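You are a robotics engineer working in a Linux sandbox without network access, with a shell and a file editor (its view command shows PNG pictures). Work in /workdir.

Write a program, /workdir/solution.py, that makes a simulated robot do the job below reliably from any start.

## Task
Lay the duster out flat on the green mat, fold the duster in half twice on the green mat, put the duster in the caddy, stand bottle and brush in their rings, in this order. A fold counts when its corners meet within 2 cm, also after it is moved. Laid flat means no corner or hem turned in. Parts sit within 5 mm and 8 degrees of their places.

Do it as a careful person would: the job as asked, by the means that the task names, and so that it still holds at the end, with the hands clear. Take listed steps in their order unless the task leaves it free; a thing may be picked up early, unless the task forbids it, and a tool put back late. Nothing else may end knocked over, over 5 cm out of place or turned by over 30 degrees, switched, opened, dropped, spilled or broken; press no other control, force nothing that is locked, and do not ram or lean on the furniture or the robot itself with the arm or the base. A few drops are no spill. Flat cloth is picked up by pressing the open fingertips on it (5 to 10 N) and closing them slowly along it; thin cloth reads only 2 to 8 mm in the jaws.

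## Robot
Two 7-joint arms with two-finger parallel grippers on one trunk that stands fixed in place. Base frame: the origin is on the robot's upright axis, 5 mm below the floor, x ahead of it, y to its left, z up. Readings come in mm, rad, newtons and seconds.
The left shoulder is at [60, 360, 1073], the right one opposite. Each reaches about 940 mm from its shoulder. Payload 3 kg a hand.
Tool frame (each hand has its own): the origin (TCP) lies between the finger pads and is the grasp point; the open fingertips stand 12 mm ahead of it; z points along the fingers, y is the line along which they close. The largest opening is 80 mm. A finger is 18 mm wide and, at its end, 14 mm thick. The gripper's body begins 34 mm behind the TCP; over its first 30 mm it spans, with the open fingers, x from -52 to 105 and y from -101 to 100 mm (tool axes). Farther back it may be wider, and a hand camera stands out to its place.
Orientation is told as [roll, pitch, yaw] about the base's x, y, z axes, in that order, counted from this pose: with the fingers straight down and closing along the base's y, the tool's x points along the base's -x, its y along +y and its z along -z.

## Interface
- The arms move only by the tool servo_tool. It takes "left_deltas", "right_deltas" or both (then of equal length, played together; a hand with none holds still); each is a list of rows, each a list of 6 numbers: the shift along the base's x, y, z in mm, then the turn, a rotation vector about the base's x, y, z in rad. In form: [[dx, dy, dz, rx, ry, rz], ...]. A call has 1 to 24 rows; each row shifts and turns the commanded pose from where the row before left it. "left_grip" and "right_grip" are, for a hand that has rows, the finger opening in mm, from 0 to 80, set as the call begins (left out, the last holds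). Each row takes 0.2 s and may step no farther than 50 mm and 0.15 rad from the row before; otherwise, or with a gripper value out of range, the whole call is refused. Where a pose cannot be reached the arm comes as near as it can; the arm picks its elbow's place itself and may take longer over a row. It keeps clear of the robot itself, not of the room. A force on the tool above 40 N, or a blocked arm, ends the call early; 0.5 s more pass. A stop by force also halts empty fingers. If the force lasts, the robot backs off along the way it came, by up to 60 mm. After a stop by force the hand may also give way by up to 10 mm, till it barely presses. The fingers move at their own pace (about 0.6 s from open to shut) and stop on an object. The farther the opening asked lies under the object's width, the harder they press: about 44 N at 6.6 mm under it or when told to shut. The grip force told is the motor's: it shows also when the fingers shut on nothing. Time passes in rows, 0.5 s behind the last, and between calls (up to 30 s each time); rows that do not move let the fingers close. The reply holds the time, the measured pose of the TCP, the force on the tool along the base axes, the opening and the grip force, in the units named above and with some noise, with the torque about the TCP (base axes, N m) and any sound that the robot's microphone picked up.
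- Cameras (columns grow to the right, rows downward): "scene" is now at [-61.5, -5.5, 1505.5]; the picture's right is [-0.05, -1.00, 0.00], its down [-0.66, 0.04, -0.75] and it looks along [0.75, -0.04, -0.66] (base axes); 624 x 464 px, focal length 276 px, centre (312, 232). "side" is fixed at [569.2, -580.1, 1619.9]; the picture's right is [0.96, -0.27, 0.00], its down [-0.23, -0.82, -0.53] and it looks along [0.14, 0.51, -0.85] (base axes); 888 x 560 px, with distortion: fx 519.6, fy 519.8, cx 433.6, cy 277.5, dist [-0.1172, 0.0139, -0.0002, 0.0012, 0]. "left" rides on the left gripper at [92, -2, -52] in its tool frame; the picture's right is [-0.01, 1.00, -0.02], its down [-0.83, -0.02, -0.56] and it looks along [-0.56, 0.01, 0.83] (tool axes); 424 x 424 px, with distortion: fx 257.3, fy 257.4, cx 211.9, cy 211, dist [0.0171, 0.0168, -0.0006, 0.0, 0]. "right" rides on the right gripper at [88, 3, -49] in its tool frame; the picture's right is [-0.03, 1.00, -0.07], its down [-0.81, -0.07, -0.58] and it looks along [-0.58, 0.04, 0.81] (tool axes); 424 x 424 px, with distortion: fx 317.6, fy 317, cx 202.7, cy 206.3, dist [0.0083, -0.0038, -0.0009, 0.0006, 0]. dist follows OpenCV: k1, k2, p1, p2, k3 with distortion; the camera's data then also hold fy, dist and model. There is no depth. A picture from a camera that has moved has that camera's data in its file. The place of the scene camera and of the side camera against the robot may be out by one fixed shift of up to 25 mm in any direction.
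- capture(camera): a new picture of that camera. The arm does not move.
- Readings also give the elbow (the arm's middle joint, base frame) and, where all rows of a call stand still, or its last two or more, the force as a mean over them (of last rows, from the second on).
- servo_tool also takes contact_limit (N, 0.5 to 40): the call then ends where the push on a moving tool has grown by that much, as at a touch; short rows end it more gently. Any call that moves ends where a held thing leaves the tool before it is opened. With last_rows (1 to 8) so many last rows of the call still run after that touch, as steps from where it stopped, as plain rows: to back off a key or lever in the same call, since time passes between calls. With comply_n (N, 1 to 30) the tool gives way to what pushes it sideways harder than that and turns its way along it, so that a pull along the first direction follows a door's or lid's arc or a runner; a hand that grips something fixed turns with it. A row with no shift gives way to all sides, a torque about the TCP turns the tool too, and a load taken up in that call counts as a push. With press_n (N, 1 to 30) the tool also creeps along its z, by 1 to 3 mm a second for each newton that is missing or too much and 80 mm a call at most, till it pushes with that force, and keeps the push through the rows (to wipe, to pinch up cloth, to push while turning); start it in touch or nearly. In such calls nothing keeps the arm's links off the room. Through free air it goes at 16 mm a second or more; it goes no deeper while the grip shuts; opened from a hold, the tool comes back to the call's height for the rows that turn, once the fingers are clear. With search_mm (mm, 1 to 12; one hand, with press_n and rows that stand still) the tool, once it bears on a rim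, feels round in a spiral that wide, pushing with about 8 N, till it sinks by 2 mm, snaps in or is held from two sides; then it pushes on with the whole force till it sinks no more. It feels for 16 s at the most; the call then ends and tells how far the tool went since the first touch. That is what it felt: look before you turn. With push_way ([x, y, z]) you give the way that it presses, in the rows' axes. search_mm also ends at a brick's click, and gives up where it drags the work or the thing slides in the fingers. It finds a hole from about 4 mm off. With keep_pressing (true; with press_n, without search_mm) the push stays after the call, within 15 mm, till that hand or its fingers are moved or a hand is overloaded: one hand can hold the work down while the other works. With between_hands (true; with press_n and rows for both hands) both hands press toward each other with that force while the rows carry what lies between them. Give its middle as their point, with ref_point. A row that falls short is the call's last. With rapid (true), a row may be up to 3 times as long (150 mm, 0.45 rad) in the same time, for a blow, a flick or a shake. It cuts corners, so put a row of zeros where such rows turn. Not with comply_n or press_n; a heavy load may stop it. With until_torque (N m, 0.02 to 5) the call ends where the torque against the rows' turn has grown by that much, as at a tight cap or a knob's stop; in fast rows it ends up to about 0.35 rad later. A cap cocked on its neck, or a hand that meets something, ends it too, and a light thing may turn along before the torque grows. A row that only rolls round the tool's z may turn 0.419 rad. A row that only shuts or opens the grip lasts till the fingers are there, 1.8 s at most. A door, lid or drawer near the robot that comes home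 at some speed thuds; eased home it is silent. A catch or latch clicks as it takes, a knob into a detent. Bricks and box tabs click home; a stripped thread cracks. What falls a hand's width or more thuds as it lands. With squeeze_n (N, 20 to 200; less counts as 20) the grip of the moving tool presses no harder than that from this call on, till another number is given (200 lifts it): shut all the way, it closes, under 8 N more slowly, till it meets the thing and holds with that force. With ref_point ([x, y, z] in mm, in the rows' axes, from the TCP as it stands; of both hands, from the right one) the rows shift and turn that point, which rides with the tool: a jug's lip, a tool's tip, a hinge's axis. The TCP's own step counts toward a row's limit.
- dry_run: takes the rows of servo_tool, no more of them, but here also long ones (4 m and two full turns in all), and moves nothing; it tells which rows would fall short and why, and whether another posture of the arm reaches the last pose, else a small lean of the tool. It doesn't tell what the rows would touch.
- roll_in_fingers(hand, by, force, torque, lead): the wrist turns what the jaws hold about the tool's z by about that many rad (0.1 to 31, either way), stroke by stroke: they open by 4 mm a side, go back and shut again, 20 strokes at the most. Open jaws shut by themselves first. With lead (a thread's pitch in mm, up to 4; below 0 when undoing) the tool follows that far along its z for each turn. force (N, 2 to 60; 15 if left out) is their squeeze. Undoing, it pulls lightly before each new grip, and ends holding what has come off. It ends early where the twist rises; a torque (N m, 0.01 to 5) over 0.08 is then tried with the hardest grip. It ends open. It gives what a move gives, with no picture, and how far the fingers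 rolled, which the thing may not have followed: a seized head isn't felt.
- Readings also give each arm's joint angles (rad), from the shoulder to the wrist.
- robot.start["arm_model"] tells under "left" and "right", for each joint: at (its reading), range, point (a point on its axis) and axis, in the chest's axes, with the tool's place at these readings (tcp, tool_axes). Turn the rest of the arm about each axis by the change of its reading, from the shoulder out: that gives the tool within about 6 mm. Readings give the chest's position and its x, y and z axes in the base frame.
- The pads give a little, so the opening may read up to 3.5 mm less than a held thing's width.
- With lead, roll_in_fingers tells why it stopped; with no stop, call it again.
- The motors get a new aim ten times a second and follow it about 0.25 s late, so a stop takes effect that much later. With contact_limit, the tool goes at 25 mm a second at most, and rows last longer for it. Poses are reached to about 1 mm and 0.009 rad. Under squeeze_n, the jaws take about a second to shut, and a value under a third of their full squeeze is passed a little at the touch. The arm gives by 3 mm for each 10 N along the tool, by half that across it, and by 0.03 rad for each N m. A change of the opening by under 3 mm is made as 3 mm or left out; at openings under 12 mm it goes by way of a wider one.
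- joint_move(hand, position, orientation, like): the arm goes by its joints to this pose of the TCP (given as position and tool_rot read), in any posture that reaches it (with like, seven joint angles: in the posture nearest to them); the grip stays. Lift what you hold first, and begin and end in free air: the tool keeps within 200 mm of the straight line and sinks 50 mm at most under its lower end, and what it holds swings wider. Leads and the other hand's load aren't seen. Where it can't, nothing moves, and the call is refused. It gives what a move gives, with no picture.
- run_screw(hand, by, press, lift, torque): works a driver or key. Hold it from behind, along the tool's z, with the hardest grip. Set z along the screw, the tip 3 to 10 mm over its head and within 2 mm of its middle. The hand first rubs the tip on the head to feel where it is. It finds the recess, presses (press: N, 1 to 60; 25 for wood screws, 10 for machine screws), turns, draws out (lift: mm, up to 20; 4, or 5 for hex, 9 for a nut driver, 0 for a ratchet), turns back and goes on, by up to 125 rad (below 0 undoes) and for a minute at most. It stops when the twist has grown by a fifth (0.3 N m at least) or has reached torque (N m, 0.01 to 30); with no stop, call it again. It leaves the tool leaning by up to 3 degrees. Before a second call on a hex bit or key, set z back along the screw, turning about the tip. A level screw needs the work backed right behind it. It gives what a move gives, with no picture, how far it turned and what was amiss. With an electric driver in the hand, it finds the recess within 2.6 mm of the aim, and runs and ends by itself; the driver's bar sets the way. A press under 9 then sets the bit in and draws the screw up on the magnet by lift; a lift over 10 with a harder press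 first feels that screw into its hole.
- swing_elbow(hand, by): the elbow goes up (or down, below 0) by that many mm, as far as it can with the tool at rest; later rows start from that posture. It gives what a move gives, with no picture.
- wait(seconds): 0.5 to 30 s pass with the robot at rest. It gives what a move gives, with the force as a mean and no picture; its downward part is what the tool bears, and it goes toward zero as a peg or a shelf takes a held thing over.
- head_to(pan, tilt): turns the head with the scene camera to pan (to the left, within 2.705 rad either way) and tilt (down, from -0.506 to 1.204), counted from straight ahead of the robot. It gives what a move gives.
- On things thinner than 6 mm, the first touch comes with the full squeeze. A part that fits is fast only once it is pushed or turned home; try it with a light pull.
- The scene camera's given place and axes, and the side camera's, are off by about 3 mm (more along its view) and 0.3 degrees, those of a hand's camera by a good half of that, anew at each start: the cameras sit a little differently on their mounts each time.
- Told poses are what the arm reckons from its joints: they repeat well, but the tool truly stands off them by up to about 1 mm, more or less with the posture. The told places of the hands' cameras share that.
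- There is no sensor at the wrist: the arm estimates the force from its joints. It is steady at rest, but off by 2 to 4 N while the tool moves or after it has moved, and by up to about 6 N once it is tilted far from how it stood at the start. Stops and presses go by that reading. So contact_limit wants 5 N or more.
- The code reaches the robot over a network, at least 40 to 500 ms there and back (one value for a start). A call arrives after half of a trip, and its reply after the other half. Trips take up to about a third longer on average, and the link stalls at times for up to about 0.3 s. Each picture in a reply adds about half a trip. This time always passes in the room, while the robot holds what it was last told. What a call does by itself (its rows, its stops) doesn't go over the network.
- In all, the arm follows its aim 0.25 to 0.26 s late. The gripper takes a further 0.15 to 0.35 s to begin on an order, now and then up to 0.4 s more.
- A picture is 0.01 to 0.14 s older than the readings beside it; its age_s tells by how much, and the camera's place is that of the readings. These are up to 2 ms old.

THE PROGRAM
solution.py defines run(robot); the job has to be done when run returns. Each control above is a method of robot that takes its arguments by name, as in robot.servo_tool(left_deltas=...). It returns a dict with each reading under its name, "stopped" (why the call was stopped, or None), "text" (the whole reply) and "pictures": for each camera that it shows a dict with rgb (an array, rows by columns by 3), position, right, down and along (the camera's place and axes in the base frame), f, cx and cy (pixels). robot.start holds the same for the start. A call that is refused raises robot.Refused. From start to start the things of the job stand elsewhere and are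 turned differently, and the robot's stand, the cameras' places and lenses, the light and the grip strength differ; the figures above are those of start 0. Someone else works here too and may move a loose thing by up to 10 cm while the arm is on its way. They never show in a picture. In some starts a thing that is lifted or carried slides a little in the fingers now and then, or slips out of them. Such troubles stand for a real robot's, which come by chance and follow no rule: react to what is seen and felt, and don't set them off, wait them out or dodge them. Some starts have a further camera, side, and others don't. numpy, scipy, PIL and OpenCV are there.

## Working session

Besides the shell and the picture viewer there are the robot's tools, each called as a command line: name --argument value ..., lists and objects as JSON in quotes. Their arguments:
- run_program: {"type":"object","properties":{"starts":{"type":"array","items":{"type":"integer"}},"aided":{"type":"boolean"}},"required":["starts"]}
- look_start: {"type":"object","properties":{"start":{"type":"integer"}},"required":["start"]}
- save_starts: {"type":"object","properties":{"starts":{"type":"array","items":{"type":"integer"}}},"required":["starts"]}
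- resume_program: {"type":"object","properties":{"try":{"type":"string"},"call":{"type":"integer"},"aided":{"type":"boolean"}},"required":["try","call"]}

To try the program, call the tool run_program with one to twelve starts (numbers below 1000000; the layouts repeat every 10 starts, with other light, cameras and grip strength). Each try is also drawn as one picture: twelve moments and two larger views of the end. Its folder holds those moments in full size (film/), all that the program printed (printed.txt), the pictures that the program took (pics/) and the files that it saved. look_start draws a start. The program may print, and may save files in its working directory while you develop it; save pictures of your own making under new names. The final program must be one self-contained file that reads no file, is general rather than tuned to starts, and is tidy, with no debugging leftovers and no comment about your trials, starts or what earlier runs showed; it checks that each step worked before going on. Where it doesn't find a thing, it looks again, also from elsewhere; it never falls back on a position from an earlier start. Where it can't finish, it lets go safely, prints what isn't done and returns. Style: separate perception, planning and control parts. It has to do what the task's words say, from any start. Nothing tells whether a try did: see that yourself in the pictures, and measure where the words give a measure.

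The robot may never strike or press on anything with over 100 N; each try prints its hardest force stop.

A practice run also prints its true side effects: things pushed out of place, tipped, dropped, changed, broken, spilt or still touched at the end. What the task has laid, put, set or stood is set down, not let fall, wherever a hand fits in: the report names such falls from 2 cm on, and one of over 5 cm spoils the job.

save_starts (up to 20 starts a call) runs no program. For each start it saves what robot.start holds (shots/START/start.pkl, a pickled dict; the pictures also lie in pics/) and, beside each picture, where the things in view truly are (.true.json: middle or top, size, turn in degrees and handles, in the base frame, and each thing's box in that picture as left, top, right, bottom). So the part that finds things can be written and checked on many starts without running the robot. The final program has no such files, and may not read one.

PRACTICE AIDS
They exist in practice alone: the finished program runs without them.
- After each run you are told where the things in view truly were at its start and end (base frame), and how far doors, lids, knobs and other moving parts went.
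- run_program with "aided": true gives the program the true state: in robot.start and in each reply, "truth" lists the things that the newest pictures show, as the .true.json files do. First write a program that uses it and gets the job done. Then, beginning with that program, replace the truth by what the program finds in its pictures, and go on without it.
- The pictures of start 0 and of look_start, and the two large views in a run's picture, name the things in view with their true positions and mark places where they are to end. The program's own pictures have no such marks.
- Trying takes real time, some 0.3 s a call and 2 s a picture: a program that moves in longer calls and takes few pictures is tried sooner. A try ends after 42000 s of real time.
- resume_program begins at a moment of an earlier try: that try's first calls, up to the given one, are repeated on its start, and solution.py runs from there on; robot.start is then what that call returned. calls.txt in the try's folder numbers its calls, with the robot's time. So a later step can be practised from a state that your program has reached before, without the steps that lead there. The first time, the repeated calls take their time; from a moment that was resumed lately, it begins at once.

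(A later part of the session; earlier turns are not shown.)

```bash
cd /workdir && ls . src dev runs | head -150 && cat src/p1_geometry.py
```

```text
.:
dev
pics
runs
shots
solution.py
src
start0
tmp

dev:
base.py
e1.py
e10.py
e11.py
e12.py
e13.py
e2.py
e3.py
e4.py
e5.py
e6.py
e7.py
e8.py
e9.py
m2.py
mont.py
show.py
test_static.py

runs:
002_start0
003_start0
003_start1
003_start2
003_start4
003_start6
003_start8
004_start8
005_start8
006_start1
006_start10
006_start11
006_start12
006_start17
006_start18
006_start2
006_start21
006_start22
006_start6
006_start7
006_start8
007_start0
007_start1
007_start11
007_start12
007_start17
007_start18
007_start2
007_start5
007_start6
007_start7
007_start8
007_start9
008_start18
009_start18
010_start18
011_start18
012_start18
013_start18
014_start18
015_start18
016_start18
017_start18
018_start18
019_start18
020_start10
020_start13
020_start30
020_start31
020_start32
020_start33
020_start34
020_start35
020_start36
020_start37
020_start38
020_start39

src:
p1_geometry.py
p2_perception.py
"""Spread a duster on the mat, fold it twice, stow it in the caddy and stand bottle and brush in their rings.

Lengths are in mm and angles in rad. Once the table has been surveyed, everything is reckoned in the work
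frame: origin in the middle of the mat, x away from the table's near edge, y to the left, z up.
"""
from collections import namedtuple

import cv2
import numpy as np
from scipy.ndimage import map_coordinates
from scipy.optimize import least_squares
from scipy.spatial.transform import Rotation

HANDS = ("left", "right")
SIDE = {"left": 1.0, "right": -1.0}
AHEAD, LEFT, UP = np.eye(3)
FINGERS_DOWN = np.diag([-1.0, 1.0, -1.0])
FINGERTIP = 12.0
WIDE_OPEN = 80.0

CADDY_HALF = np.array([145.0, 105.0])
CADDY_RIM = 35.0
CADDY_FLOOR = 4.0
BAY_OFFSET = 40.0
RING_HEIGHT = 40.0

Pose = namedtuple("Pose", "point axes")
Place = namedtuple("Place", "centre yaw")
Ring = namedtuple("Ring", "centre radius")
Caddy = namedtuple("Caddy", "centre yaw bay rings")
Table = namedtuple("Table", "edge mat_half")
# outline: (height, radius) along the part that has the given colour; the grip is at grip_height.
Part = namedtuple("Part", "name colour outline height radius grip_height grip_width")

BOTTLE = Part("bottle", "blue", ((119, 15), (142, 14.5)), 142.0, 24.5, 126.0, 30.0)
BRUSH = Part("brush", "wood", ((30, 21), (46, 21), (54, 11), (68, 11), (78, 16.5), (89, 16), (95, 9)),
             96.0, 21.0, 82.0, 33.0)


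class Setback(Exception):
    """A step did not go as planned."""


# ----------------------------------------------------------------------------------------------------------------
# Geometry
# ----------------------------------------------------------------------------------------------------------------

def length(vector):
    return np.linalg.norm(vector, axis=-1)


def unit(vector):
    return np.asarray(vector, float) / max(length(vector), 1e-9)


def at(point, height=0.0):
    return np.array([point[0], point[1], height], float)


def heading(vector):
    return np.arctan2(vector[1], vector[0])


def towards(angle):
    return np.array([np.cos(angle), np.sin(angle)])


def wrap(angle, period=2 * np.pi):
    return (angle + period / 2) % period - period / 2


def spin(points, angle):
    """Turns points of the plane about its origin."""
    return np.asarray(points, float) @ np.array([towards(angle), towards(angle + np.pi / 2)])


def turn(axis, angle):
    return Rotation.from_rotvec(angle * unit(axis)).as_matrix()


def upright(yaw):
    """Fingers down and closing across the heading yaw, with the camera behind them."""
    return turn(UP, yaw) @ FINGERS_DOWN


def box_points(xs, ys, zs):
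    return np.array(np.meshgrid(xs, ys, zs), float).reshape(3, -1).T


def fit_line(points):
    """A point on the line through the points, and its direction."""
    dx, dy, x, y = cv2.fitLine(np.float32(points), cv2.DIST_HUBER, 0, 0.01, 0.01).ravel()
    return np.array([x, y], float), np.array([dx, dy], float)


def crossing(first, second):
    along = np.linalg.lstsq(np.c_[first[1], -second[1]], second[0] - first[0], rcond=None)[0][0]
    return first[0] + along * first[1]


def off_line(points, line):
    return (points - line[0]) @ spin(line[1], np.pi / 2)


class Frame:
    """A frame that is shifted against the robot's base and turned about the vertical."""

    def __init__(self, origin, yaw):
        self.origin, self.yaw, self.axes = np.asarray(origin, float), yaw, turn(UP, yaw)

    def from_base(self, point):
        return (np.asarray(point, float) - self.origin) @ self.axes

    def to_base(self, point):
        return self.origin + self.axes @ point
```

```bash
cd /workdir && cat src/p2_perception.py && cat dev/test_static.py
```

```text
# ----------------------------------------------------------------------------------------------------------------
# Perception
# ----------------------------------------------------------------------------------------------------------------

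def table_white(rgb):
    """The colour that the pale table top has in this picture."""
    pixels = cv2.blur(np.float32(rgb), (5, 5)).reshape(-1, 3)
    pixels = pixels[pixels.max(axis=1) <= max(248, pixels.max(axis=1).min())]
    paleness = pixels.min(axis=1)
    return np.median(pixels[paleness >= np.percentile(paleness, 75)], axis=0) + 4


class View:
    """A picture with its camera. Blockers are point clouds whose hulls hide the scene."""

    def __init__(self, picture, frame, white, blockers=()):
        self.picture, self.white = picture, white
        self.eye = frame.from_base(picture["position"])
        self.axes = frame.axes.T @ np.c_[picture["right"], picture["down"], picture["along"]]
        self.rgb = cv2.GaussianBlur(np.float32(picture["rgb"]), (0, 0), 0.6)
        self.free = np.ones(self.rgb.shape[:2], np.uint8)
        for points in blockers:
            cv2.fillConvexPoly(self.free, cv2.convexHull(np.int32(self.pixels(points))), 0)

    def pixels(self, points):
        picture = self.picture
        local = (points - self.eye) @ self.axes
        depth = np.maximum(local[..., 2], 1.0)
        x, y = local[..., 0] / depth, local[..., 1] / depth
        k1, k2, p1, p2, k3 = picture.get("dist", np.zeros(5))
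        r2 = np.minimum(x * x + y * y, 3.0)
        scale = 1 + r2 * (k1 + r2 * (k2 + r2 * k3))
        column = x * scale + 2 * p1 * x * y + p2 * (r2 + 2 * x * x)
        row = y * scale + 2 * p2 * x * y + p1 * (r2 + 2 * y * y)
        return np.stack([picture["f"] * column + picture["cx"],
                         picture.get("fy", picture["f"]) * row + picture["cy"]], axis=-1).clip(-5000, 5000)


class Chart:
    """A view redrawn on a level plane, as log colour ratios against the table top. Rows run along x."""

    def __init__(self, view, centre, half, height, cell=1.0):
        self.view, self.height, self.cell = view, height, cell
        self.corner = np.asarray(centre, float)[:2] - half
        xs, ys = (np.arange(0, 2 * h, cell) for h in np.broadcast_to(half, 2))
        self.grid = self.corner + np.stack(np.meshgrid(xs, ys, indexing="ij"), axis=-1)
        pixels = np.float32(view.pixels(np.dstack([self.grid, np.full(self.grid.shape[:2], height)])))
        self.seen = cv2.remap(view.free, pixels, None, cv2.INTER_NEAREST) > 0
        rgb = cv2.remap(view.rgb, pixels, None, cv2.INTER_LINEAR, borderMode=cv2.BORDER_REPLICATE)
        self.rgb = rgb  #D
        red, green, blue = np.log((rgb + 4) / view.white).transpose(2, 0, 1)
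        self.redness, self.yellowness, self.light = red - green, green - blue, (red + green) / 2

    def mask(self, colour):
        red, yellow = self.redness, self.yellowness
        return self.seen & {
            "green": (red < -0.16) & (yellow > 0.3 * red - 0.03),
            "yellow": (yellow > 0.36) & (yellow > 1.8 * red) & (red > -0.16),
            "red": (red > 0.2) & (yellow < 0.55 * red + 0.05),
            "blue": (red < -0.25) & (yellow < -0.15),
            "wood": (red > 0.05) & (yellow > 0.03) & (red + yellow > 0.2) & (yellow < 0.8),
        }[colour]

    def morph(self, mask, operation, radius):
        size = 2 * max(1, round(radius / self.cell)) + 1
        disc = cv2.getStructuringElement(cv2.MORPH_ELLIPSE, (size, size))
        return cv2.morphologyEx(np.uint8(mask), operation, disc) > 0

    def outlines(self, mask, least_area):
        """Outer borders of the mask's patches, the largest first."""
        contours = cv2.findContours(np.uint8(mask), cv2.RETR_EXTERNAL, cv2.CHAIN_APPROX_NONE)[0]
        borders = [self.corner + self.cell * contour[:, 0, ::-1] for contour in contours]
        return sorted((border for border in borders if area(border) >= least_area), key=area, reverse=True)

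    def inside(self, polygon):
        cells = np.int32(np.round((polygon - self.corner) / self.cell))[:, ::-1]
        return cv2.fillPoly(np.zeros(self.seen.shape, np.uint8), [np.ascontiguousarray(cells)], 1) > 0

    def sample(self, layer, points):
        return map_coordinates(np.float32(layer), np.moveaxis((points - self.corner) / self.cell, -1, 0), order=1)

    def in_sight(self, points):
        """Which of the points lie clear of the picture's border and of the fingers."""
        return self.sample(self.morph(np.pad(self.seen[1:-1, 1:-1], 1), cv2.MORPH_ERODE, 3), points) > 0.5

    def scale(self, height):
        """How much larger than life the chart draws what lies at that height."""
        return (self.view.eye[2] - self.height) / (self.view.eye[2] - height)

    def drawn(self, points, height):
        """Where the chart draws points that lie at that height."""
        return self.view.eye[:2] + (points - self.view.eye[:2]) * self.scale(height)


def area(polygon):
    return cv2.contourArea(np.float32(polygon))


def bounding_box(points):
    """The tightest rectangle: its place, turned by 45 degrees at most, and its half sizes."""
    (x, y), _, degrees = cv2.minAreaRect(np.float32(points))
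    yaw = wrap(np.radians(degrees), np.pi / 2)
    return Place(np.array([x, y]), yaw), np.ptp(spin(points, -yaw), axis=0) / 2


def rectangle(place, half):
    return place.centre + spin(np.array([[-1, 1], [1, 1], [1, -1], [-1, -1]]) * half, place.yaw)


def spot_patch(view, colour, centre, half, height, least_area):
    """The middle of the largest patch of that colour, or None."""
    chart = Chart(view, centre, half, height, cell=3.0)
    borders = chart.outlines(chart.morph(chart.mask(colour), cv2.MORPH_CLOSE, 6), least_area)
    return bounding_box(borders[0])[0].centre if borders else None


def mat_height(views, centre):
    """The height at which two views draw the mat alike."""
    def mismatch(height, layer, cell):
        first, second = (Chart(view, centre, 240.0, height, cell) for view in views)
        mat = first.morph(first.mask("green") | second.mask("green"), cv2.MORPH_DILATE, 4)
        shared = mat & first.seen & second.seen
        if shared.sum() < 200:
            return np.inf
        difference = (getattr(first, layer) - getattr(second, layer))[shared]
        return np.abs(difference - np.median(difference)).mean()

    rough = min(np.arange(-120.0, 121.0, 6.0), key=lambda height: mismatch(height, "redness", 4.0))
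    return min(rough + np.arange(-8.0, 8.1, 0.5), key=lambda height: mismatch(height, "light", 2.0))


def find_mat(views, centre, height):
    """The mat's place and half sizes, or None."""
    charts = [Chart(view, centre, 340.0, height) for view in views]
    green = np.any([chart.mask("green") for chart in charts], axis=0)
    green = charts[0].morph(charts[0].morph(green, cv2.MORPH_CLOSE, 3), cv2.MORPH_OPEN, 3)
    borders = charts[0].outlines(green, 50000)
    return bounding_box(borders[0]) if borders else None


def find_table_edge(view, mat_half):
    """The x of the table's near edge, which runs along the mat's, or None."""
    chart = Chart(view, (-mat_half[0] - 66, 0), np.array([60.0, mat_half[1]]), 0.0, cell=0.5)
    steps = sum(np.abs(layer[4:] - layer[:-4]) for layer in (chart.light, chart.redness, chart.yellowness))
    profile = np.median(steps * (chart.seen[4:] & chart.seen[:-4]), axis=1)
    profile -= np.median(profile)
    if profile.max() < 0.02:
        return None
    row = np.flatnonzero(profile > 0.6 * profile.max())[-1]
    rows = np.arange(max(0, row - 8), row + 1)
    return np.average(chart.grid[rows + 2, 0, 0], weights=profile[rows].clip(0) ** 2)


def find_ring(chart, near):
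    """The bright circular rim close to that point, and how clearly it shows."""
    spokes = towards(np.linspace(0, 2 * np.pi, 40, endpoint=False)).T
    radii = np.arange(20.0, 38.1, 0.5)
    for reach, step in ((10.0, 1.0), (1.0, 0.25)):
        centres = near + box_points(*[np.arange(-reach, reach + 0.01, step)] * 2, [0])[:, :2]
        light = chart.sample(chart.light, centres[:, None, None] + radii[:, None, None] * spokes)
        ridge = (2 * light[:, 7:-7] - light[:, :-14] - light[:, 14:]).clip(-0.4, 0.4).mean(axis=2)
        best, size = np.unravel_index(ridge.argmax(), ridge.shape)
        near = centres[best]
    return Ring(near, radii[size + 7]), ridge.max()


def find_caddy(view, near):
    """The caddy with its bay and its rings, the wider ring first, or None."""
    chart = Chart(view, near, 300.0, CADDY_RIM)
    borders = chart.outlines(chart.morph(chart.mask("yellow"), cv2.MORPH_CLOSE, 2), 25000)
    if not borders:
        return None
    border = borders[0][chart.in_sight(borders[0])][::2]
    core = chart.outlines(chart.morph(chart.inside(borders[0]), cv2.MORPH_OPEN, 30), 20000)
    if not core or len(border) < 150:
        return None

    def misfit(guess):
        points, eye = (spin(p - guess[:2], -guess[2]) for p in (border, view.eye[:2]))
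        rim = np.array([-CADDY_HALF, CADDY_HALF])
        foot = eye + (rim - eye) * chart.scale(0.0)
        return np.maximum(np.minimum(rim, foot)[0] - points, points - np.maximum(rim, foot)[1]).max(axis=1)

    box = bounding_box(core[0])[0]
    fit = min((least_squares(misfit, [*box.centre, box.yaw + quarter], loss="cauchy", f_scale=2.0,
                             x_scale=[1, 1, 0.01]) for quarter in (0, np.pi / 2)), key=lambda f: f.cost)
    if np.mean(np.abs(fit.fun) < 4) < 0.6:
        return None
    centre, yaw = fit.x[:2], fit.x[2]
    tops = Chart(view, centre, 200.0, RING_HEIGHT, cell=0.7)
    ends = {end: [find_ring(tops, centre + spin((100 * end, y), yaw)) for y in (-50, 50)] for end in (1, -1)}
    end = max(ends, key=lambda e: sum(clarity for _, clarity in ends[e]))
    print("rings", [(spin(r.centre - centre, -yaw), r.radius, round(c, 2)) for r, c in ends[end]], np.median(fit.fun).round(2))  #D
    rings = sorted((ring for ring, _ in ends[end]), key=lambda ring: -ring.radius)
    return Caddy(centre, yaw, centre - end * BAY_OFFSET * towards(yaw), rings)


def find_part(view, part, near, reach, caddy=None):
    """Where the part stands upright within reach of that point and outside the given caddy, or None."""
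    knots = np.array(part.outline, float)
    heights = np.linspace(knots[0, 0], knots[-1, 0], 24)
    radii = np.interp(heights, *knots.T)
    chart = Chart(view, near, reach + 60.0, heights.mean(), cell=0.7)
    mask = chart.mask(part.colour)
    if caddy is not None:
        corners = np.vstack([chart.drawn(rectangle(caddy, CADDY_HALF + 3), z) for z in (0.0, RING_HEIGHT)])
        chart.seen &= ~chart.inside(cv2.convexHull(np.float32(corners))[:, 0])
    fits = []
    for border in chart.outlines(chart.morph(mask & chart.seen, cv2.MORPH_OPEN, 3), 1.6 * radii.max() ** 2)[:6]:
        points = border[chart.in_sight(border)]
        if len(points) < 50 or area(border) > 6000:
            continue

        def misfit(centre, points=points):
            slices = chart.drawn(centre, heights[:, None])
            return (length(points[:, None] - slices) - radii * chart.scale(heights)).min(axis=1)

        fit = least_squares(misfit, border.mean(axis=0), loss="cauchy", f_scale=1.0)
        fits.append((np.mean(np.abs(fit.fun) < 1.8), tuple(fit.x)))
    print("part", part.name, [(round(s, 2), np.array(c)) for s, c in fits])  #D
    return np.array(max(fits)[1]) if fits and max(fits)[0] > 0.6 else None


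import os,sys,glob,pickle,time,builtins; os.chdir('/workdir/tmp')
exec(open('/workdir/src/p1_geometry.py').read()+open('/workdir/src/p2_perception.py').read())
np.set_printoptions(precision=1,suppress=True,linewidth=220,legacy='1.25')
V='-v' in sys.argv
def print(*a): 
    if V: builtins.print('   ',*a)
def fingers(p,R,w=80):
    return [p+np.vstack([box_points([-13,13],[s*(w/2-3),s*(w/2+19)],[-12,15]),box_points([-13,13],[s*(w/2+5),s*(w/2+50)],[-45])])@R.T for s in (1,-1)]
for d in sorted(glob.glob('/workdir/runs/020_*')):
    D=pickle.load(open(d+'/data.pkl','rb')); T=D['truth']; t0=time.time()
    W={'scene':table_white(D['scene'][0]['rgb']),'r':table_white(D['mat'][0]['rgb']),'l':table_white(D['caddy'][0]['rgb'])}
    def view(k,F):
        pic,m=D[k]
        return View(pic,F,W['scene' if k=='scene' else 'r' if 'mat' in k else 'l'],[F.from_base(x) for x in fingers(*m)] if m else ())
    F=Frame([0,0,740],0)
    c=spot_patch(view('scene',F),'green',(750,0),np.array([400.,900]),0,30000)
    vs=[view(k,F) for k in('mat','mat2')]
    z=mat_height(vs,c); pl,half=find_mat(vs,c,z)
    F=Frame(F.to_base(at(pl.centre,z)),pl.yaw); m=T['green mat_top']
    e=[find_table_edge(view(k,F),half) for k in ('mat','mat2')]
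    cc=spot_patch(view('scene',F),'yellow',(0,300),np.array([210.,500]),20,20000)
    out=[]
    tc=F.from_base(T['caddy']['centre'])[:2]
    for k in ('caddy','things','brush'):
        cd=find_caddy(view(k,F),cc)
        out.append(None if cd is None else np.r_[cd.centre-tc,np.degrees(cd.yaw+F.yaw)-T['caddy']['yaw']-90])
        if k=='caddy': caddy=cd
    for part,name in ((BOTTLE,'shelf cleaner bottle'),(BRUSH,'round shelf brush')):
        t=F.from_base(T[name]['centre'])[:2]
        for k in ('things',part.name):
            p=find_part(view(k,F),part,t+20,200,caddy); out.append(None if p is None else p-t)
    builtins.print(d[-2:],'f',int(D['mat'][0]['f']),int(D['caddy'][0]['f']),'mat',F.origin-m['top'],round(np.degrees(F.yaw)-m['yaw']-90,1),half,'edge',np.array(e),*out,round(time.time()-t0,1))
```

```bash
cd /workdir && cat dev/base.py
```

```text
import time, pickle, json
import numpy as np
import cv2
from scipy.spatial.transform import Rotation as Rot

import builtins
_LOG=open('log.txt','w')
def print(*a,**k):
    k['flush']=True
    builtins.print(*a,file=_LOG,**k)
R_DOWN = np.diag([-1.0, 1.0, -1.0])
UP = np.array([0.0, 0.0, 1.0])
HANDS = ("left", "right")
np.set_printoptions(precision=1, suppress=True, linewidth=200)

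def unit(v):
    v = np.asarray(v, float)
    return v / max(np.linalg.norm(v), 1e-9)

def tool_rot(yaw, tilt=0.0, roll=0.0):
    """yaw about z; tilt>0 swings the fingertips away from the camera side."""
    return (Rot.from_euler("z", yaw) * Rot.from_euler("y", -tilt) * Rot.from_euler("x", roll)).as_matrix() @ R_DOWN

class Rig:
    def __init__(self, robot):
        self.robot = robot
        self.last = robot.start
        self.pose = {}
        self.t0 = time.time()
        self.truth = {}
        self.n = 0
        self.note(robot.start)
        for h in HANDS:
            self.sync(h)
    def note(self, r):
        if "left_position" in r:
            self.last = r
        tr = r.get("truth")
        if tr:
            if isinstance(tr, dict):
                tr = tr.get("things", tr)
            for t in tr:
                self.truth[t["name"] + ("_top" if "top" in t else "")] = t
        return r
    def measured(self, h):
        return np.array(self.last[h + "_position"], float), Rot.from_euler("xyz", self.last[h + "_tool_rot"]).as_matrix() @ R_DOWN
    def sync(self, h):
        self.pose[h] = self.measured(h)
    def state(self, h, tag=""):
        r = self.last
        print(f"[{time.time()-self.t0:6.0f}s real, {r['time_s']:.1f}s] {tag} {h} p={r[h+'_position']} cmd={self.pose[h][0]} rot={r[h+'_tool_rot']} F={r[h+'_ft_force']} w={r[h+'_gripper_width']} gf={r[h+'_finger_force']} q={r[h+'_joint angles']} stop={r['stopped']} pics={list(r.get('pictures',{}))}", flush=True)
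    def path(self, ways, step=40.0, turn=0.14, **kw):
        """ways: {hand: [(p,R),...]}"""
        rows = {h: [] for h in ways}
        cur = {h: self.pose[h] for h in ways}
        for k in range(len(next(iter(ways.values())))):
            d = {}
            n = 1
            for h in ways:
                p, R = ways[h][k]
                p = cur[h][0] if p is None else np.asarray(p, float)
                R = cur[h][1] if R is None else R
                d[h] = np.r_[p - cur[h][0], Rot.from_matrix(R @ cur[h][1].T).as_rotvec()]
                n = max(n, int(np.ceil(np.linalg.norm(d[h][:3]) / step)), int(np.ceil(np.linalg.norm(d[h][3:]) / turn)))
                cur[h] = (p, R)
            for h in ways:
                rows[h] += [(d[h] / n).tolist()] * n
        n = len(next(iter(rows.values())))
        for i in range(0, n, 24):
            r = self.note(self.robot.servo_tool(**{h + "_deltas": rows[h][i:i + 24] for h in ways}, **kw))
            if r["stopped"]:
                for h in ways: self.sync(h)
                return r
        for h in ways:
            self.pose[h] = cur[h]
            e = np.linalg.norm(self.measured(h)[0] - cur[h][0])
            if e > 7:
                print("   short", h, cur[h][0], self.measured(h)[0], [l for l in r["text"].split("\n") if not l.startswith(("left_","right_","chest","head","time"))])
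            if e > 2.5: self.sync(h)
        return r
    def move(self, h, p=None, R=None, grip=None, **kw):
        if grip is not None: kw[h + "_grip"] = grip
        return self.path({h: [(p, R)]}, **kw)
    def still(self, h, n, grip=None, **kw):
        if grip is not None: kw[h + "_grip"] = grip
        r = self.note(self.robot.servo_tool(**{h + "_deltas": [[0] * 6] * n}, **kw))
        self.sync(h)
        return r
    def look(self, cam, tag=""):
        r = self.note(self.robot.capture(camera=cam))
        d = self.truth.get("duster")
        if d: print(f"[{time.time()-self.t0:6.0f}s] look {cam} {tag}: own={np.array(d['own_corners']).astype(int).tolist()} c={d['centre']} top={d['top_z']} open={d.get('lies_open')}", {k: v for k, v in d.items() if k not in ('name','own_corners','centre','top_z','lies_open','corners','box')}, flush=True)
        return r["pictures"][cam]
    def corners(self):
        return np.array(self.truth["duster"]["own_corners"], float)

SHOULDER = {"left": np.array([60.0, 360.0, 1073.0]), "right": np.array([60.0, -360.0, 1073.0])}

def stretch(h, p, R):
    z = R[:, 2]
    d = np.asarray(p, float) - 207.0 * z - SHOULDER[h]
    a = d @ z
    return np.hypot(np.linalg.norm(d - a * z) - 88.0, a)

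def bearing(h, p):
    d = np.asarray(p, float)[:2] - SHOULDER[h][:2]
    return np.arctan2(d[1], d[0])

def lean_rot(h, p, yaw, lean):
    b = bearing(h, p)
    return Rot.from_rotvec(-lean * np.array([-np.sin(b), np.cos(b), 0])).as_matrix() @ tool_rot(yaw)

def reach_rot(h, p, yaw, lim=705):
    for lean in np.arange(0, 1.3, 0.05):
        R = lean_rot(h, p, yaw, lean)
        if stretch(h, p, R) < lim: break
    return R

def fit_yaw(h, p, yaw):
    """the same yaw, wrapped into the wrist's range"""
    mid = bearing(h, p) + (0.785 if h == "right" else -0.785)
    return (yaw - mid + np.pi) % (2 * np.pi) - np.pi + mid

def yaw_of(h, p, R):
    z = R[:, 2]
    ax = np.cross(z, -UP)
    S = Rot.from_rotvec(unit(ax) * np.arctan2(np.linalg.norm(ax), -z[2])).as_matrix() @ R
    return fit_yaw(h, p, np.arctan2(-S[1, 0], -S[0, 0]))

def travel(g, goals, **kw):
    """goals {h:(p,R)}: straight line, turning the way the wrist allows"""
    ways = {}
    for h, (p, R) in goals.items():
        p0, R0 = g.pose[h]
        p = np.asarray(p, float)
        y0, y1 = yaw_of(h, p0, R0), yaw_of(h, p, R)
        l0 = Rot.from_matrix(R0 @ tool_rot(y0).T).as_rotvec(); l1 = Rot.from_matrix(R @ tool_rot(y1).T).as_rotvec()
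        ways[h] = [(p0 + (p - p0) * t, Rot.from_rotvec(l0 + (l1 - l0) * t).as_matrix() @ tool_rot(y0 + (y1 - y0) * t)) for t in (1/3, 2/3, 1)]
    return g.path(ways, **kw)

def both_still(g, hs, n, grip=None, **kw):
    for h in hs:
        kw[h + "_deltas"] = [[0] * 6] * n
        if grip is not None: kw[h + "_grip"] = grip
    r = g.note(g.robot.servo_tool(**kw))
    for h in hs: g.sync(h)
    return r

def brief(g, hs, tag):
    r = g.last
    print(f"[{time.time()-g.t0:5.0f}s/{r['time_s']:.1f}] {tag}: " + " | ".join(f"{h} p={r[h+'_position']} F={r[h+'_ft_force']} w={r[h+'_gripper_width']} gf={r[h+'_finger_force']}" for h in hs), (r["stopped"] or "")[:90], flush=True)

def ang(v): return np.arctan2(v[1], v[0])
def near_yaw(h, p, yaw, pref=0.0):
    b = bearing(h, p) + pref
    return (yaw - b + np.pi / 2) % np.pi - np.pi / 2 + b
def gaps(g):
    C = g.corners()
    return {f"{i}{j}": round(float(np.linalg.norm(C[i]-C[j]))) for i in range(4) for j in range(i)}
def pinch(g, goals, zt, opening=40, slow=True, hover=90):
    hs = list(goals)
    travel(g, {h: ([p[0], p[1], zt + hover], R) for h, (p, R) in goals.items()}, **{h + "_grip": opening for h in hs})
    g.path({h: [([p[0], p[1], zt + 28], R)] for h, (p, R) in goals.items()})
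    g.path({h: [([p[0], p[1], zt + 5], R)] for h, (p, R) in goals.items()}, step=4, contact_limit=6)
    both_still(g, hs, 3, press_n=7); brief(g, hs, "pressed")
    if slow: both_still(g, hs, 2, grip=0, press_n=7)
    else: both_still(g, hs, 2, grip=0)
    brief(g, hs, "shut")

def cam_pose(g, h, eye, target, yaw):
    """tool pose that puts the hand camera at eye, looking at target"""
    pic = g.robot.start["pictures"].get(h) if h not in g.__dict__.setdefault("mount", {}) else None
    if h not in g.mount:
        pic = g.look(h)
        p, R = g.measured(h)
        g.mount[h] = (R.T @ (pic["position"] - p), R.T @ pic["along"])
    off, al = g.mount[h]
    R = tool_rot(yaw)
    a, b = R @ al, unit(np.asarray(target, float) - eye)
    ax = np.cross(a, b)
    R = Rot.from_rotvec(unit(ax) * np.arctan2(np.linalg.norm(ax), a @ b)).as_matrix() @ R
    return np.asarray(eye, float) - R @ off, R

def project(pic, P):
    d = np.asarray(P, float) - np.asarray(pic["position"])
    z = np.maximum(d @ np.asarray(pic["along"]), 1e-3)
    x, y = d @ np.asarray(pic["right"]) / z, d @ np.asarray(pic["down"]) / z
    k1, k2, p1, p2, k3 = pic.get("dist", np.zeros(5))
    r2 = np.minimum(x * x + y * y, 3.0)
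    s = 1 + r2 * (k1 + r2 * (k2 + r2 * k3))
    u = x * s + 2 * p1 * x * y + p2 * (r2 + 2 * x * x)
    v = y * s + p1 * (r2 + 2 * y * y) + 2 * p2 * x * y
    return np.stack([pic["f"] * u + pic["cx"], pic.get("fy", pic["f"]) * v + pic["cy"]], -1)

def ortho(pic, c, z, half=240, res=1.0):
    t = np.arange(half, -half, -res)
    P = np.stack(np.broadcast_arrays(c[0] + t[:, None], c[1] + t[None, :], z), -1)
    uv = project(pic, P).astype(np.float32)
    return cv2.remap(np.ascontiguousarray(pic["rgb"]), uv[..., 0], uv[..., 1], cv2.INTER_LINEAR)

def survey(g, c, zt, name, h="right", H=380):
    c = np.array([c[0], c[1], zt])
    b = bearing(h, c)
    for back in range(0, 400, 10):
        p, R = cam_pose(g, h, c + [-back * np.cos(b), -back * np.sin(b), H], c, b)
        if stretch(h, p, R) < 700: break
    travel(g, {h: (p, R)}, **{h + "_grip": 80})
    pic = g.look(h, name)
    im = ortho(pic, c, zt + 4)[..., ::-1].copy()
    for i, q in enumerate(g.corners()):
        e = np.asarray(pic["position"]); q = e + (q - e) * (zt + 4 - e[2]) / (q[2] - e[2])
        uv = (int(240 - (q[1] - c[1])), int(240 - (q[0] - c[0])))
        cv2.circle(im, uv, 4, (255, 255, 0), 1); cv2.putText(im, str(i), (uv[0] + 5, uv[1]), 0, 0.5, (255, 255, 0))
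    g.n += 1
    cv2.imwrite(f"v{g.n:02d}_{name}.png", im)
    return pic

def mat_frame(g):
    m = g.truth["green mat_top"]
    a = np.radians(m["yaw"] + 90)
    o = np.array(m["top"]); u = np.array([np.cos(a), np.sin(a), 0]); v = np.array([-np.sin(a), np.cos(a), 0])
    return (lambda x, y, z=0: o + x * u + y * v + z * UP), a, o[2]
def sq_pose(C):
    c = C.mean(0)
    z = sum(np.exp(4j * (ang(q - c) - np.pi / 4)) for q in C)
    return c, np.angle(z) / 4

def slide(g, h, p, y, q, dy, zt, press=5):
    travel(g, {h: ([p[0], p[1], zt + 60], reach_rot(h, p, y))}, **{h + "_grip": 80})
    g.move(h, [p[0], p[1], zt + 28])
    g.move(h, [p[0], p[1], zt + 5], step=4, contact_limit=5)
    g.still(h, 2, press_n=press); brief(g, [h], "pressed")
    z = g.pose[h][0][2]
    g.move(h, [q[0], q[1], z], reach_rot(h, q, y + dy), step=10, turn=0.05, press_n=press); brief(g, [h], "slid")
    g.move(h, [q[0], q[1], zt + 70])


def rot_about(axis, a): return Rot.from_rotvec(a * np.asarray(axis, float)).as_matrix()

def hand_points():
    def box(xs, ys, zs): return np.array(np.meshgrid(xs, ys, zs)).reshape(3, -1).T
    t = np.linspace(0, 2 * np.pi, 12, endpoint=False)
    wrist = np.vstack([np.c_[r * np.cos(t), r * np.sin(t), np.full(12, z)] for z, r in ((-110, 46), (-160, 50), (-210, 56), (-280, 56))])
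    return np.vstack([box([-22, 0, 22], np.linspace(-101, 101, 11), [-36]), box([-32, 32], np.linspace(-101, 101, 5), [-70, -95]),
                      box([-52], [-30, 0, 30], [-50, -90]), box([75, 106], [-18, 18], [-34, -68]), wrist])
HP = hand_points()

def clearance(g, p, R):
    P = p + HP @ R.T
    cd = g.truth["caddy"]; a = np.radians(cd["yaw"]); zt = cd["foot_top_z"][0]
    d = P - np.array(cd["centre"])
    q = np.c_[np.abs(d @ [np.cos(a), np.sin(a), 0]) - 105, np.abs(d @ [-np.sin(a), np.cos(a), 0]) - 145, d[:, 2] - 20]
    return min(q.max(1).min(), (P[:, 2] - zt).min())

def rng_of(g):
    return np.random.default_rng(int(10 * g.robot.start["pictures"]["scene"]["f"] + 10000 * g.robot.start["pictures"]["left"]["f"]))

PARK_L = ([450, 330, 1050], tool_rot(-0.5))
def release(g, hs, opening=40, up=80):
    both_still(g, hs, 2, grip=opening)
    g.path({h: [(g.pose[h][0] + [0, 0, up], None)] for h in hs}, step=25)

def to_flat(g, rng):
    M, a, zt = mat_frame(g)
    c = np.array(g.truth["duster"]["centre"])
    travel(g, {"left": PARK_L})
    survey(g, c, zt, "heap")
    C = g.corners()
    d = unit((c - C[2]) * [1, 1, 0])
    p = C[2] + 10 * d
    y = near_yaw("right", p, ang(d), -0.6)
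    pinch(g, {"right": (p, reach_rot("right", p, y))}, zt)
    hz = rng.choice([30, 60, 100]); tx = rng.choice([-90, -30, 30])
    print("DRAG", hz, tx)
    g.move("right", g.pose["right"][0] + [0, 20, hz - 15], step=20)
    q = M(tx, 150, hz)
    travel(g, {"right": (q, reach_rot("right", q, a - 1.2))}, step=25)
    q = M(tx, 160, 22)
    g.move("right", q, step=20)
    release(g, ["right"])
    survey(g, M(0, 0), zt, "dragged")
    if g.truth["duster"]["lies_open"] < 0.85: return False
    for k in range(3):
        c, th = sq_pose(g.corners())
        dth = (a - th + np.pi / 4) % (np.pi / 2) - np.pi / 4
        e = (M(-18, -35) - c) * [1, 1, 0]
        print("slide err", e, round(dth, 3))
        if np.linalg.norm(e) < 12 and abs(dth) < 0.05: break
        slide(g, "right", c, 0.4 - dth / 2, c + e * 1.1, dth * 1.1, zt)
        g.look("scene")
    survey(g, M(0, 0), zt, "slid")
    return True

def fold1(g, skew, pitch0, pitch1, hz, short, inset):
    M, a, zt = mat_frame(g)
    C = g.corners(); c, th = sq_pose(C)
    u = np.array([np.cos(th), np.sin(th), 0]); v = np.array([-np.sin(th), np.cos(th), 0])
    def pick(su, sv): return int(np.argmax((C - c) @ (su * u + sv * v)))
    near = {"left": pick(-1, 1), "right": pick(-1, -1)}; far = {"left": pick(1, 1), "right": pick(1, -1)}
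    goals = {}; R0 = {}
    for h, s in (("left", 1), ("right", -1)):
        k = skew / 0.785
        p = C[near[h]] + inset * (0.5 + 0.2 * k) * u - s * inset * (1 - 0.3 * k) * v; p[2] = zt
        R0[h] = tool_rot(th + np.pi - s * skew)
        R = rot_about(v, -pitch0) @ R0[h]
        p = p - 12 * R[:, 2] * [1, 1, 0]
        goals[h] = (p, R)
        print("clear", h, clearance(g, p + 15 * UP, R))
    travel(g, {"right": (goals["right"][0] + [0, 0, 120], goals["right"][1])}, turn=0.149)
    pinch(g, goals, zt, opening=36)
    def at(x, z, pitch):
        o = {}
        for h in HANDS:
            p = goals[h][0] + x * u + z * UP
            for pt in np.arange(pitch, 1.0, 0.03):
                R = rot_about(v, -pt) @ R0[h]
                if stretch(h, p, R) < 708: break
            o[h] = (p, R)
        return o
    def go(*pts, step=20):
        pts = [at(*p) for p in pts]
        g.path({h: [w[h] for w in pts] for h in HANDS}, step=step)
    go((0, 40, pitch0), (-140, 50, pitch0)); brief(g, HANDS, "back")
    g.look("scene"); C = g.corners()
    X = np.mean([(C[far[h]] - goals[h][0]) @ u for h in HANDS])
    go((X - 230, 110, (pitch0 + pitch1) / 2), (X - 160, 145, pitch1), (X - 100, 125, pitch1), (X - short, hz, pitch1)); brief(g, HANDS, "over"); g.look("left"); g.look("right")
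    release(g, HANDS, 36, 70)
    travel(g, {"left": PARK_L})
    survey(g, M(-60, 0), zt, "fold1")
    C = g.corners()
    print("FOLD1", dict(skew=skew, p0=pitch0, p1=pitch1, hz=hz, short=short, inset=inset), [np.array([(C[near[h]] - C[far[h]]) @ w for w in (u, v, UP)]).round().tolist() for h in HANDS], g.truth["duster"]["lies_open"])

def tip_pose(tip, R):
    """TCP such that the lowest bit of the shut fingertips is at tip"""
    z = R[:, 2]
    drop = 9 * abs(R[2, 0]) + 14 * abs(R[2, 1])
    return np.asarray(tip, float) - 12 * z + drop * UP

def best_yaw(g, h, pts, dyaws, cands=None):
    best = None
    b = bearing(h, pts[0]); s = 1 if h == "right" else -1
    for y in (b + s * np.arange(-1.6, 3.3, 0.2) if cands is None else cands):
        y = fit_yaw(h, pts[0], y)
        if any(not -1.9 < s * (y + d - bearing(h, p)) < 3.5 for p, d in zip(pts, dyaws)): continue
        cl = min(clearance(g, tip_pose(p, R), R) for p, d in zip(pts, dyaws) for R in [reach_rot(h, p + 12 * UP, y + d)])
        sc = min(cl, 14) - 1.5 * abs(y - b)
        if best is None or sc > best[0]: best = (sc, y, cl)
    return best[1], best[2]

def slide2(g, P, c, e, dth, zt, press=5, spread=4):
    ts = np.linspace(0, 1, 6)
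    out = unit(P["left"] - P["right"])
    pts = {h: [c + t * e + rot_about(UP, t * dth) @ (P[h] - c + s * t * spread * out) for t in ts] for h, s in (("left", 1), ("right", -1))}
    W = {}
    for h in HANDS:
        for p in pts[h]: p[2] = zt + 4
        y, cl = best_yaw(g, h, pts[h], ts * dth); print("yaw", h, round(y, 2), "clear", round(cl))
        W[h] = [(tip_pose(p, R), R) for p, t in zip(pts[h], ts) for R in [reach_rot(h, p + 12 * UP, y + t * dth)]]
    travel(g, {"right": (W["right"][0][0] + 70 * UP, W["right"][0][1])}, right_grip=0)
    travel(g, {h: (W[h][0][0] + 70 * UP, W[h][0][1]) for h in HANDS}, left_grip=0)
    g.path({h: [(W[h][0][0] + 10 * UP, None)] for h in HANDS})
    g.path({h: [(W[h][0][0] - 8 * UP, None)] for h in HANDS}, step=4, contact_limit=5)
    both_still(g, HANDS, 2, press_n=press, push_way=[0, 0, -1]); brief(g, HANDS, "pressed")
    g.path({h: [(p + (g.pose[h][0] - W[h][0][0]) * UP, R) for p, R in W[h][1:]] for h in HANDS}, step=12, turn=0.07, press_n=press, push_way=[0, 0, -1]); brief(g, HANDS, "slid")
    g.path({h: [(g.pose[h][0] + 70 * UP, None)] for h in HANDS})

def align(g, tx=-18, ty=-35):
    M, a, zt = mat_frame(g)
    for k in range(3):
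        C = g.corners()
        c, th = sq_pose(C)
        dth = (a - th + 0.5) % (np.pi / 2) - 0.5
        e = (M(tx, ty) - c) * [1, 1, 0]
        print("slide err", e[:2], round(dth, 3), g.truth["duster"]["lies_open"])
        if np.linalg.norm(e) < 12 and abs(dth) < 0.05: break
        Rz = rot_about(UP, a - dth)
        slide2(g, {"left": c + Rz @ [-90, 110, 0], "right": c + Rz @ [50, -120, 0]}, c, e * 1.1, dth * 1.1, zt)
        g.look("scene")
    travel(g, {"left": PARK_L})
    survey(g, M(0, 0), zt, "slid")

def drag_corner(g, i, q, hz=26, step=25):
    M, a, zt = mat_frame(g)
    C = g.corners(); c = np.array(g.truth["duster"]["centre"])
    d = unit((c - C[i]) * [1, 1, 0])
    p = C[i] + 10 * d; p[2] = zt + 4
    q = np.array([q[0], q[1], zt + 4])
    dy = (ang(p - q) - ang(d) + np.pi) % (2 * np.pi) - np.pi
    ts = np.linspace(0, 1, 6)
    pts = [p + t * (q - p) for t in ts]; dys = np.minimum(1, ts * 2.5) * dy
    y, cl = best_yaw(g, "right", pts, dys, [ang(d), ang(d) + np.pi])
    pinch(g, {"right": (p, reach_rot("right", p, y))}, zt)
    g.move("right", [p[0], p[1], zt + hz])
    g.path({"right": [(w + (hz - 4) * UP, reach_rot("right", w, y + e)) for w, e in zip(pts[1:], dys[1:])]}, step=step)
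    release(g, ["right"])
def fold2(g, back=70, pitch1=1.4, hz=75, short=55, opening=36, inset=8):
    M, a, zt = mat_frame(g)
    C = g.corners()
    o = np.argsort(C[:, 1]); A = C[o[2:]].mean(0); B = C[o[:2]].mean(0)
    v = unit((A - B) * [1, 1, 0]); u = np.cross(v, UP); L = np.linalg.norm((A - B)[:2])
    ue = rot_about(UP, -0.14) @ u
    p = A - back * ue - inset * v; p[2] = zt
    y = ang(-v)
    R0 = tool_rot(y)
    pinch(g, {"right": (p, R0)}, zt, opening=opening)
    g.state("right"); g.look("right")
    def go(*pts, step=20):
        g.path({"right": [(p - x * v + z * UP, rot_about(u, t) @ R0) for x, z, t in pts]}, step=step); brief(g, ["right"], "go")
    go((5, 50, 0.15), (40, 110, 0.6)); g.look("right"); g.look("left")
    go((130, 150, min(1.2, pitch1))); g.look("right"); g.look("left")
    go((200, 125, pitch1), (L - short, hz, pitch1)); g.look("right"); g.look("left")
    g.still("right", 2, grip=36); g.look("left")
    g.move("right", g.pose["right"][0] + [0, 0, 60] - 20 * v)
    survey(g, M(-60, 0), zt, "fold2"); print(gaps(g)); g.look("left")


def side_rot(th, phi, cam):
    """fingers point along heading th, phi from straight down, closing in the vertical plane; cam=+1 puts the camera on the left"""
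    u = np.array([np.cos(th), np.sin(th), 0]); v = np.cross(UP, u)
    z = np.sin(phi) * u - np.cos(phi) * UP; x = cam * v
    return np.c_[x, np.cross(z, x), z]

class Arm:
    REST = np.array([0.0, 0.1, 0.0, 1.9, 0.0, 1.1, -0.785])
    def __init__(self, model, chest):
        self.zero = np.array(model["at"]); self.low, self.high = np.array(model["range"]).T
        self.points = np.array(model["point"]) + chest; self.axes = np.array([unit(a) for a in model["axis"]])
        self.tcp = np.array(model["tcp"]) + chest; self.tool = Rot.from_matrix(np.array(model["tool_axes"]).T).as_matrix()
    def forward(self, q):
        turns = Rot.from_rotvec(self.axes * (q - self.zero)[:, None]).as_matrix()
        R, t = np.eye(3), np.zeros(3); P, A = [], []
        for T, p, a in zip(turns, self.points, self.axes):
            P.append(R @ p + t); A.append(R @ a)
            t = t + R @ (p - T @ p); R = R @ T
        return R @ self.tcp + t, R @ self.tool, np.array(P), np.array(A)
    def solve(self, p, R, q, n=40):
        q = np.array(q, float)
        for k in range(n):
            p0, R0, P, A = self.forward(q)
            e = np.r_[(p - p0) / 300, Rot.from_matrix(R @ R0.T).as_rotvec()]
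            if np.linalg.norm(e) < 2e-3: break
            J = np.vstack([np.cross(A, p0 - P).T / 300, A.T])
            Ji = J.T @ np.linalg.inv(J @ J.T + 0.003 * np.eye(6))
            push = np.clip(self.low + 0.4 - q, 0, None) - np.clip(q - self.high + 0.4, 0, None)
            push[2] -= 0.2 * q[2]
            dq = Ji @ e + (0.3 * (push - Ji @ (J @ push)) if k < n // 2 else 0)
            q = np.clip(q + dq * min(1, 0.4 / np.abs(dq).max()), self.low, self.high)
        return q, np.linalg.norm(e) * 300, min((q - self.low).min(), (self.high - q).min())

def arms_of(g):
    if not hasattr(g, "arms"):
        s = g.robot.start
        g.arms = {h: Arm(s["arm_model"][h], np.array(s["chest position"])) for h in HANDS}
    return g.arms
def jmove(g, h, p, R, like):
    r = g.note(g.robot.joint_move(hand=h, position=list(map(float, p)), orientation=Rot.from_matrix(R @ R_DOWN).as_euler("xyz").tolist(), like=list(map(float, like))))
    g.sync(h); return r

def clamp_rot(th, psi, beta, cam):
    u = np.array([np.cos(th), np.sin(th), 0]); v = np.cross(UP, u)
    d = np.cos(psi) * u - np.sin(psi) * UP; n = np.sin(psi) * u + np.cos(psi) * UP
    z = np.cos(beta) * d + np.sin(beta) * v; y = cam * n
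    return np.c_[np.cross(y, z), y, z]
```

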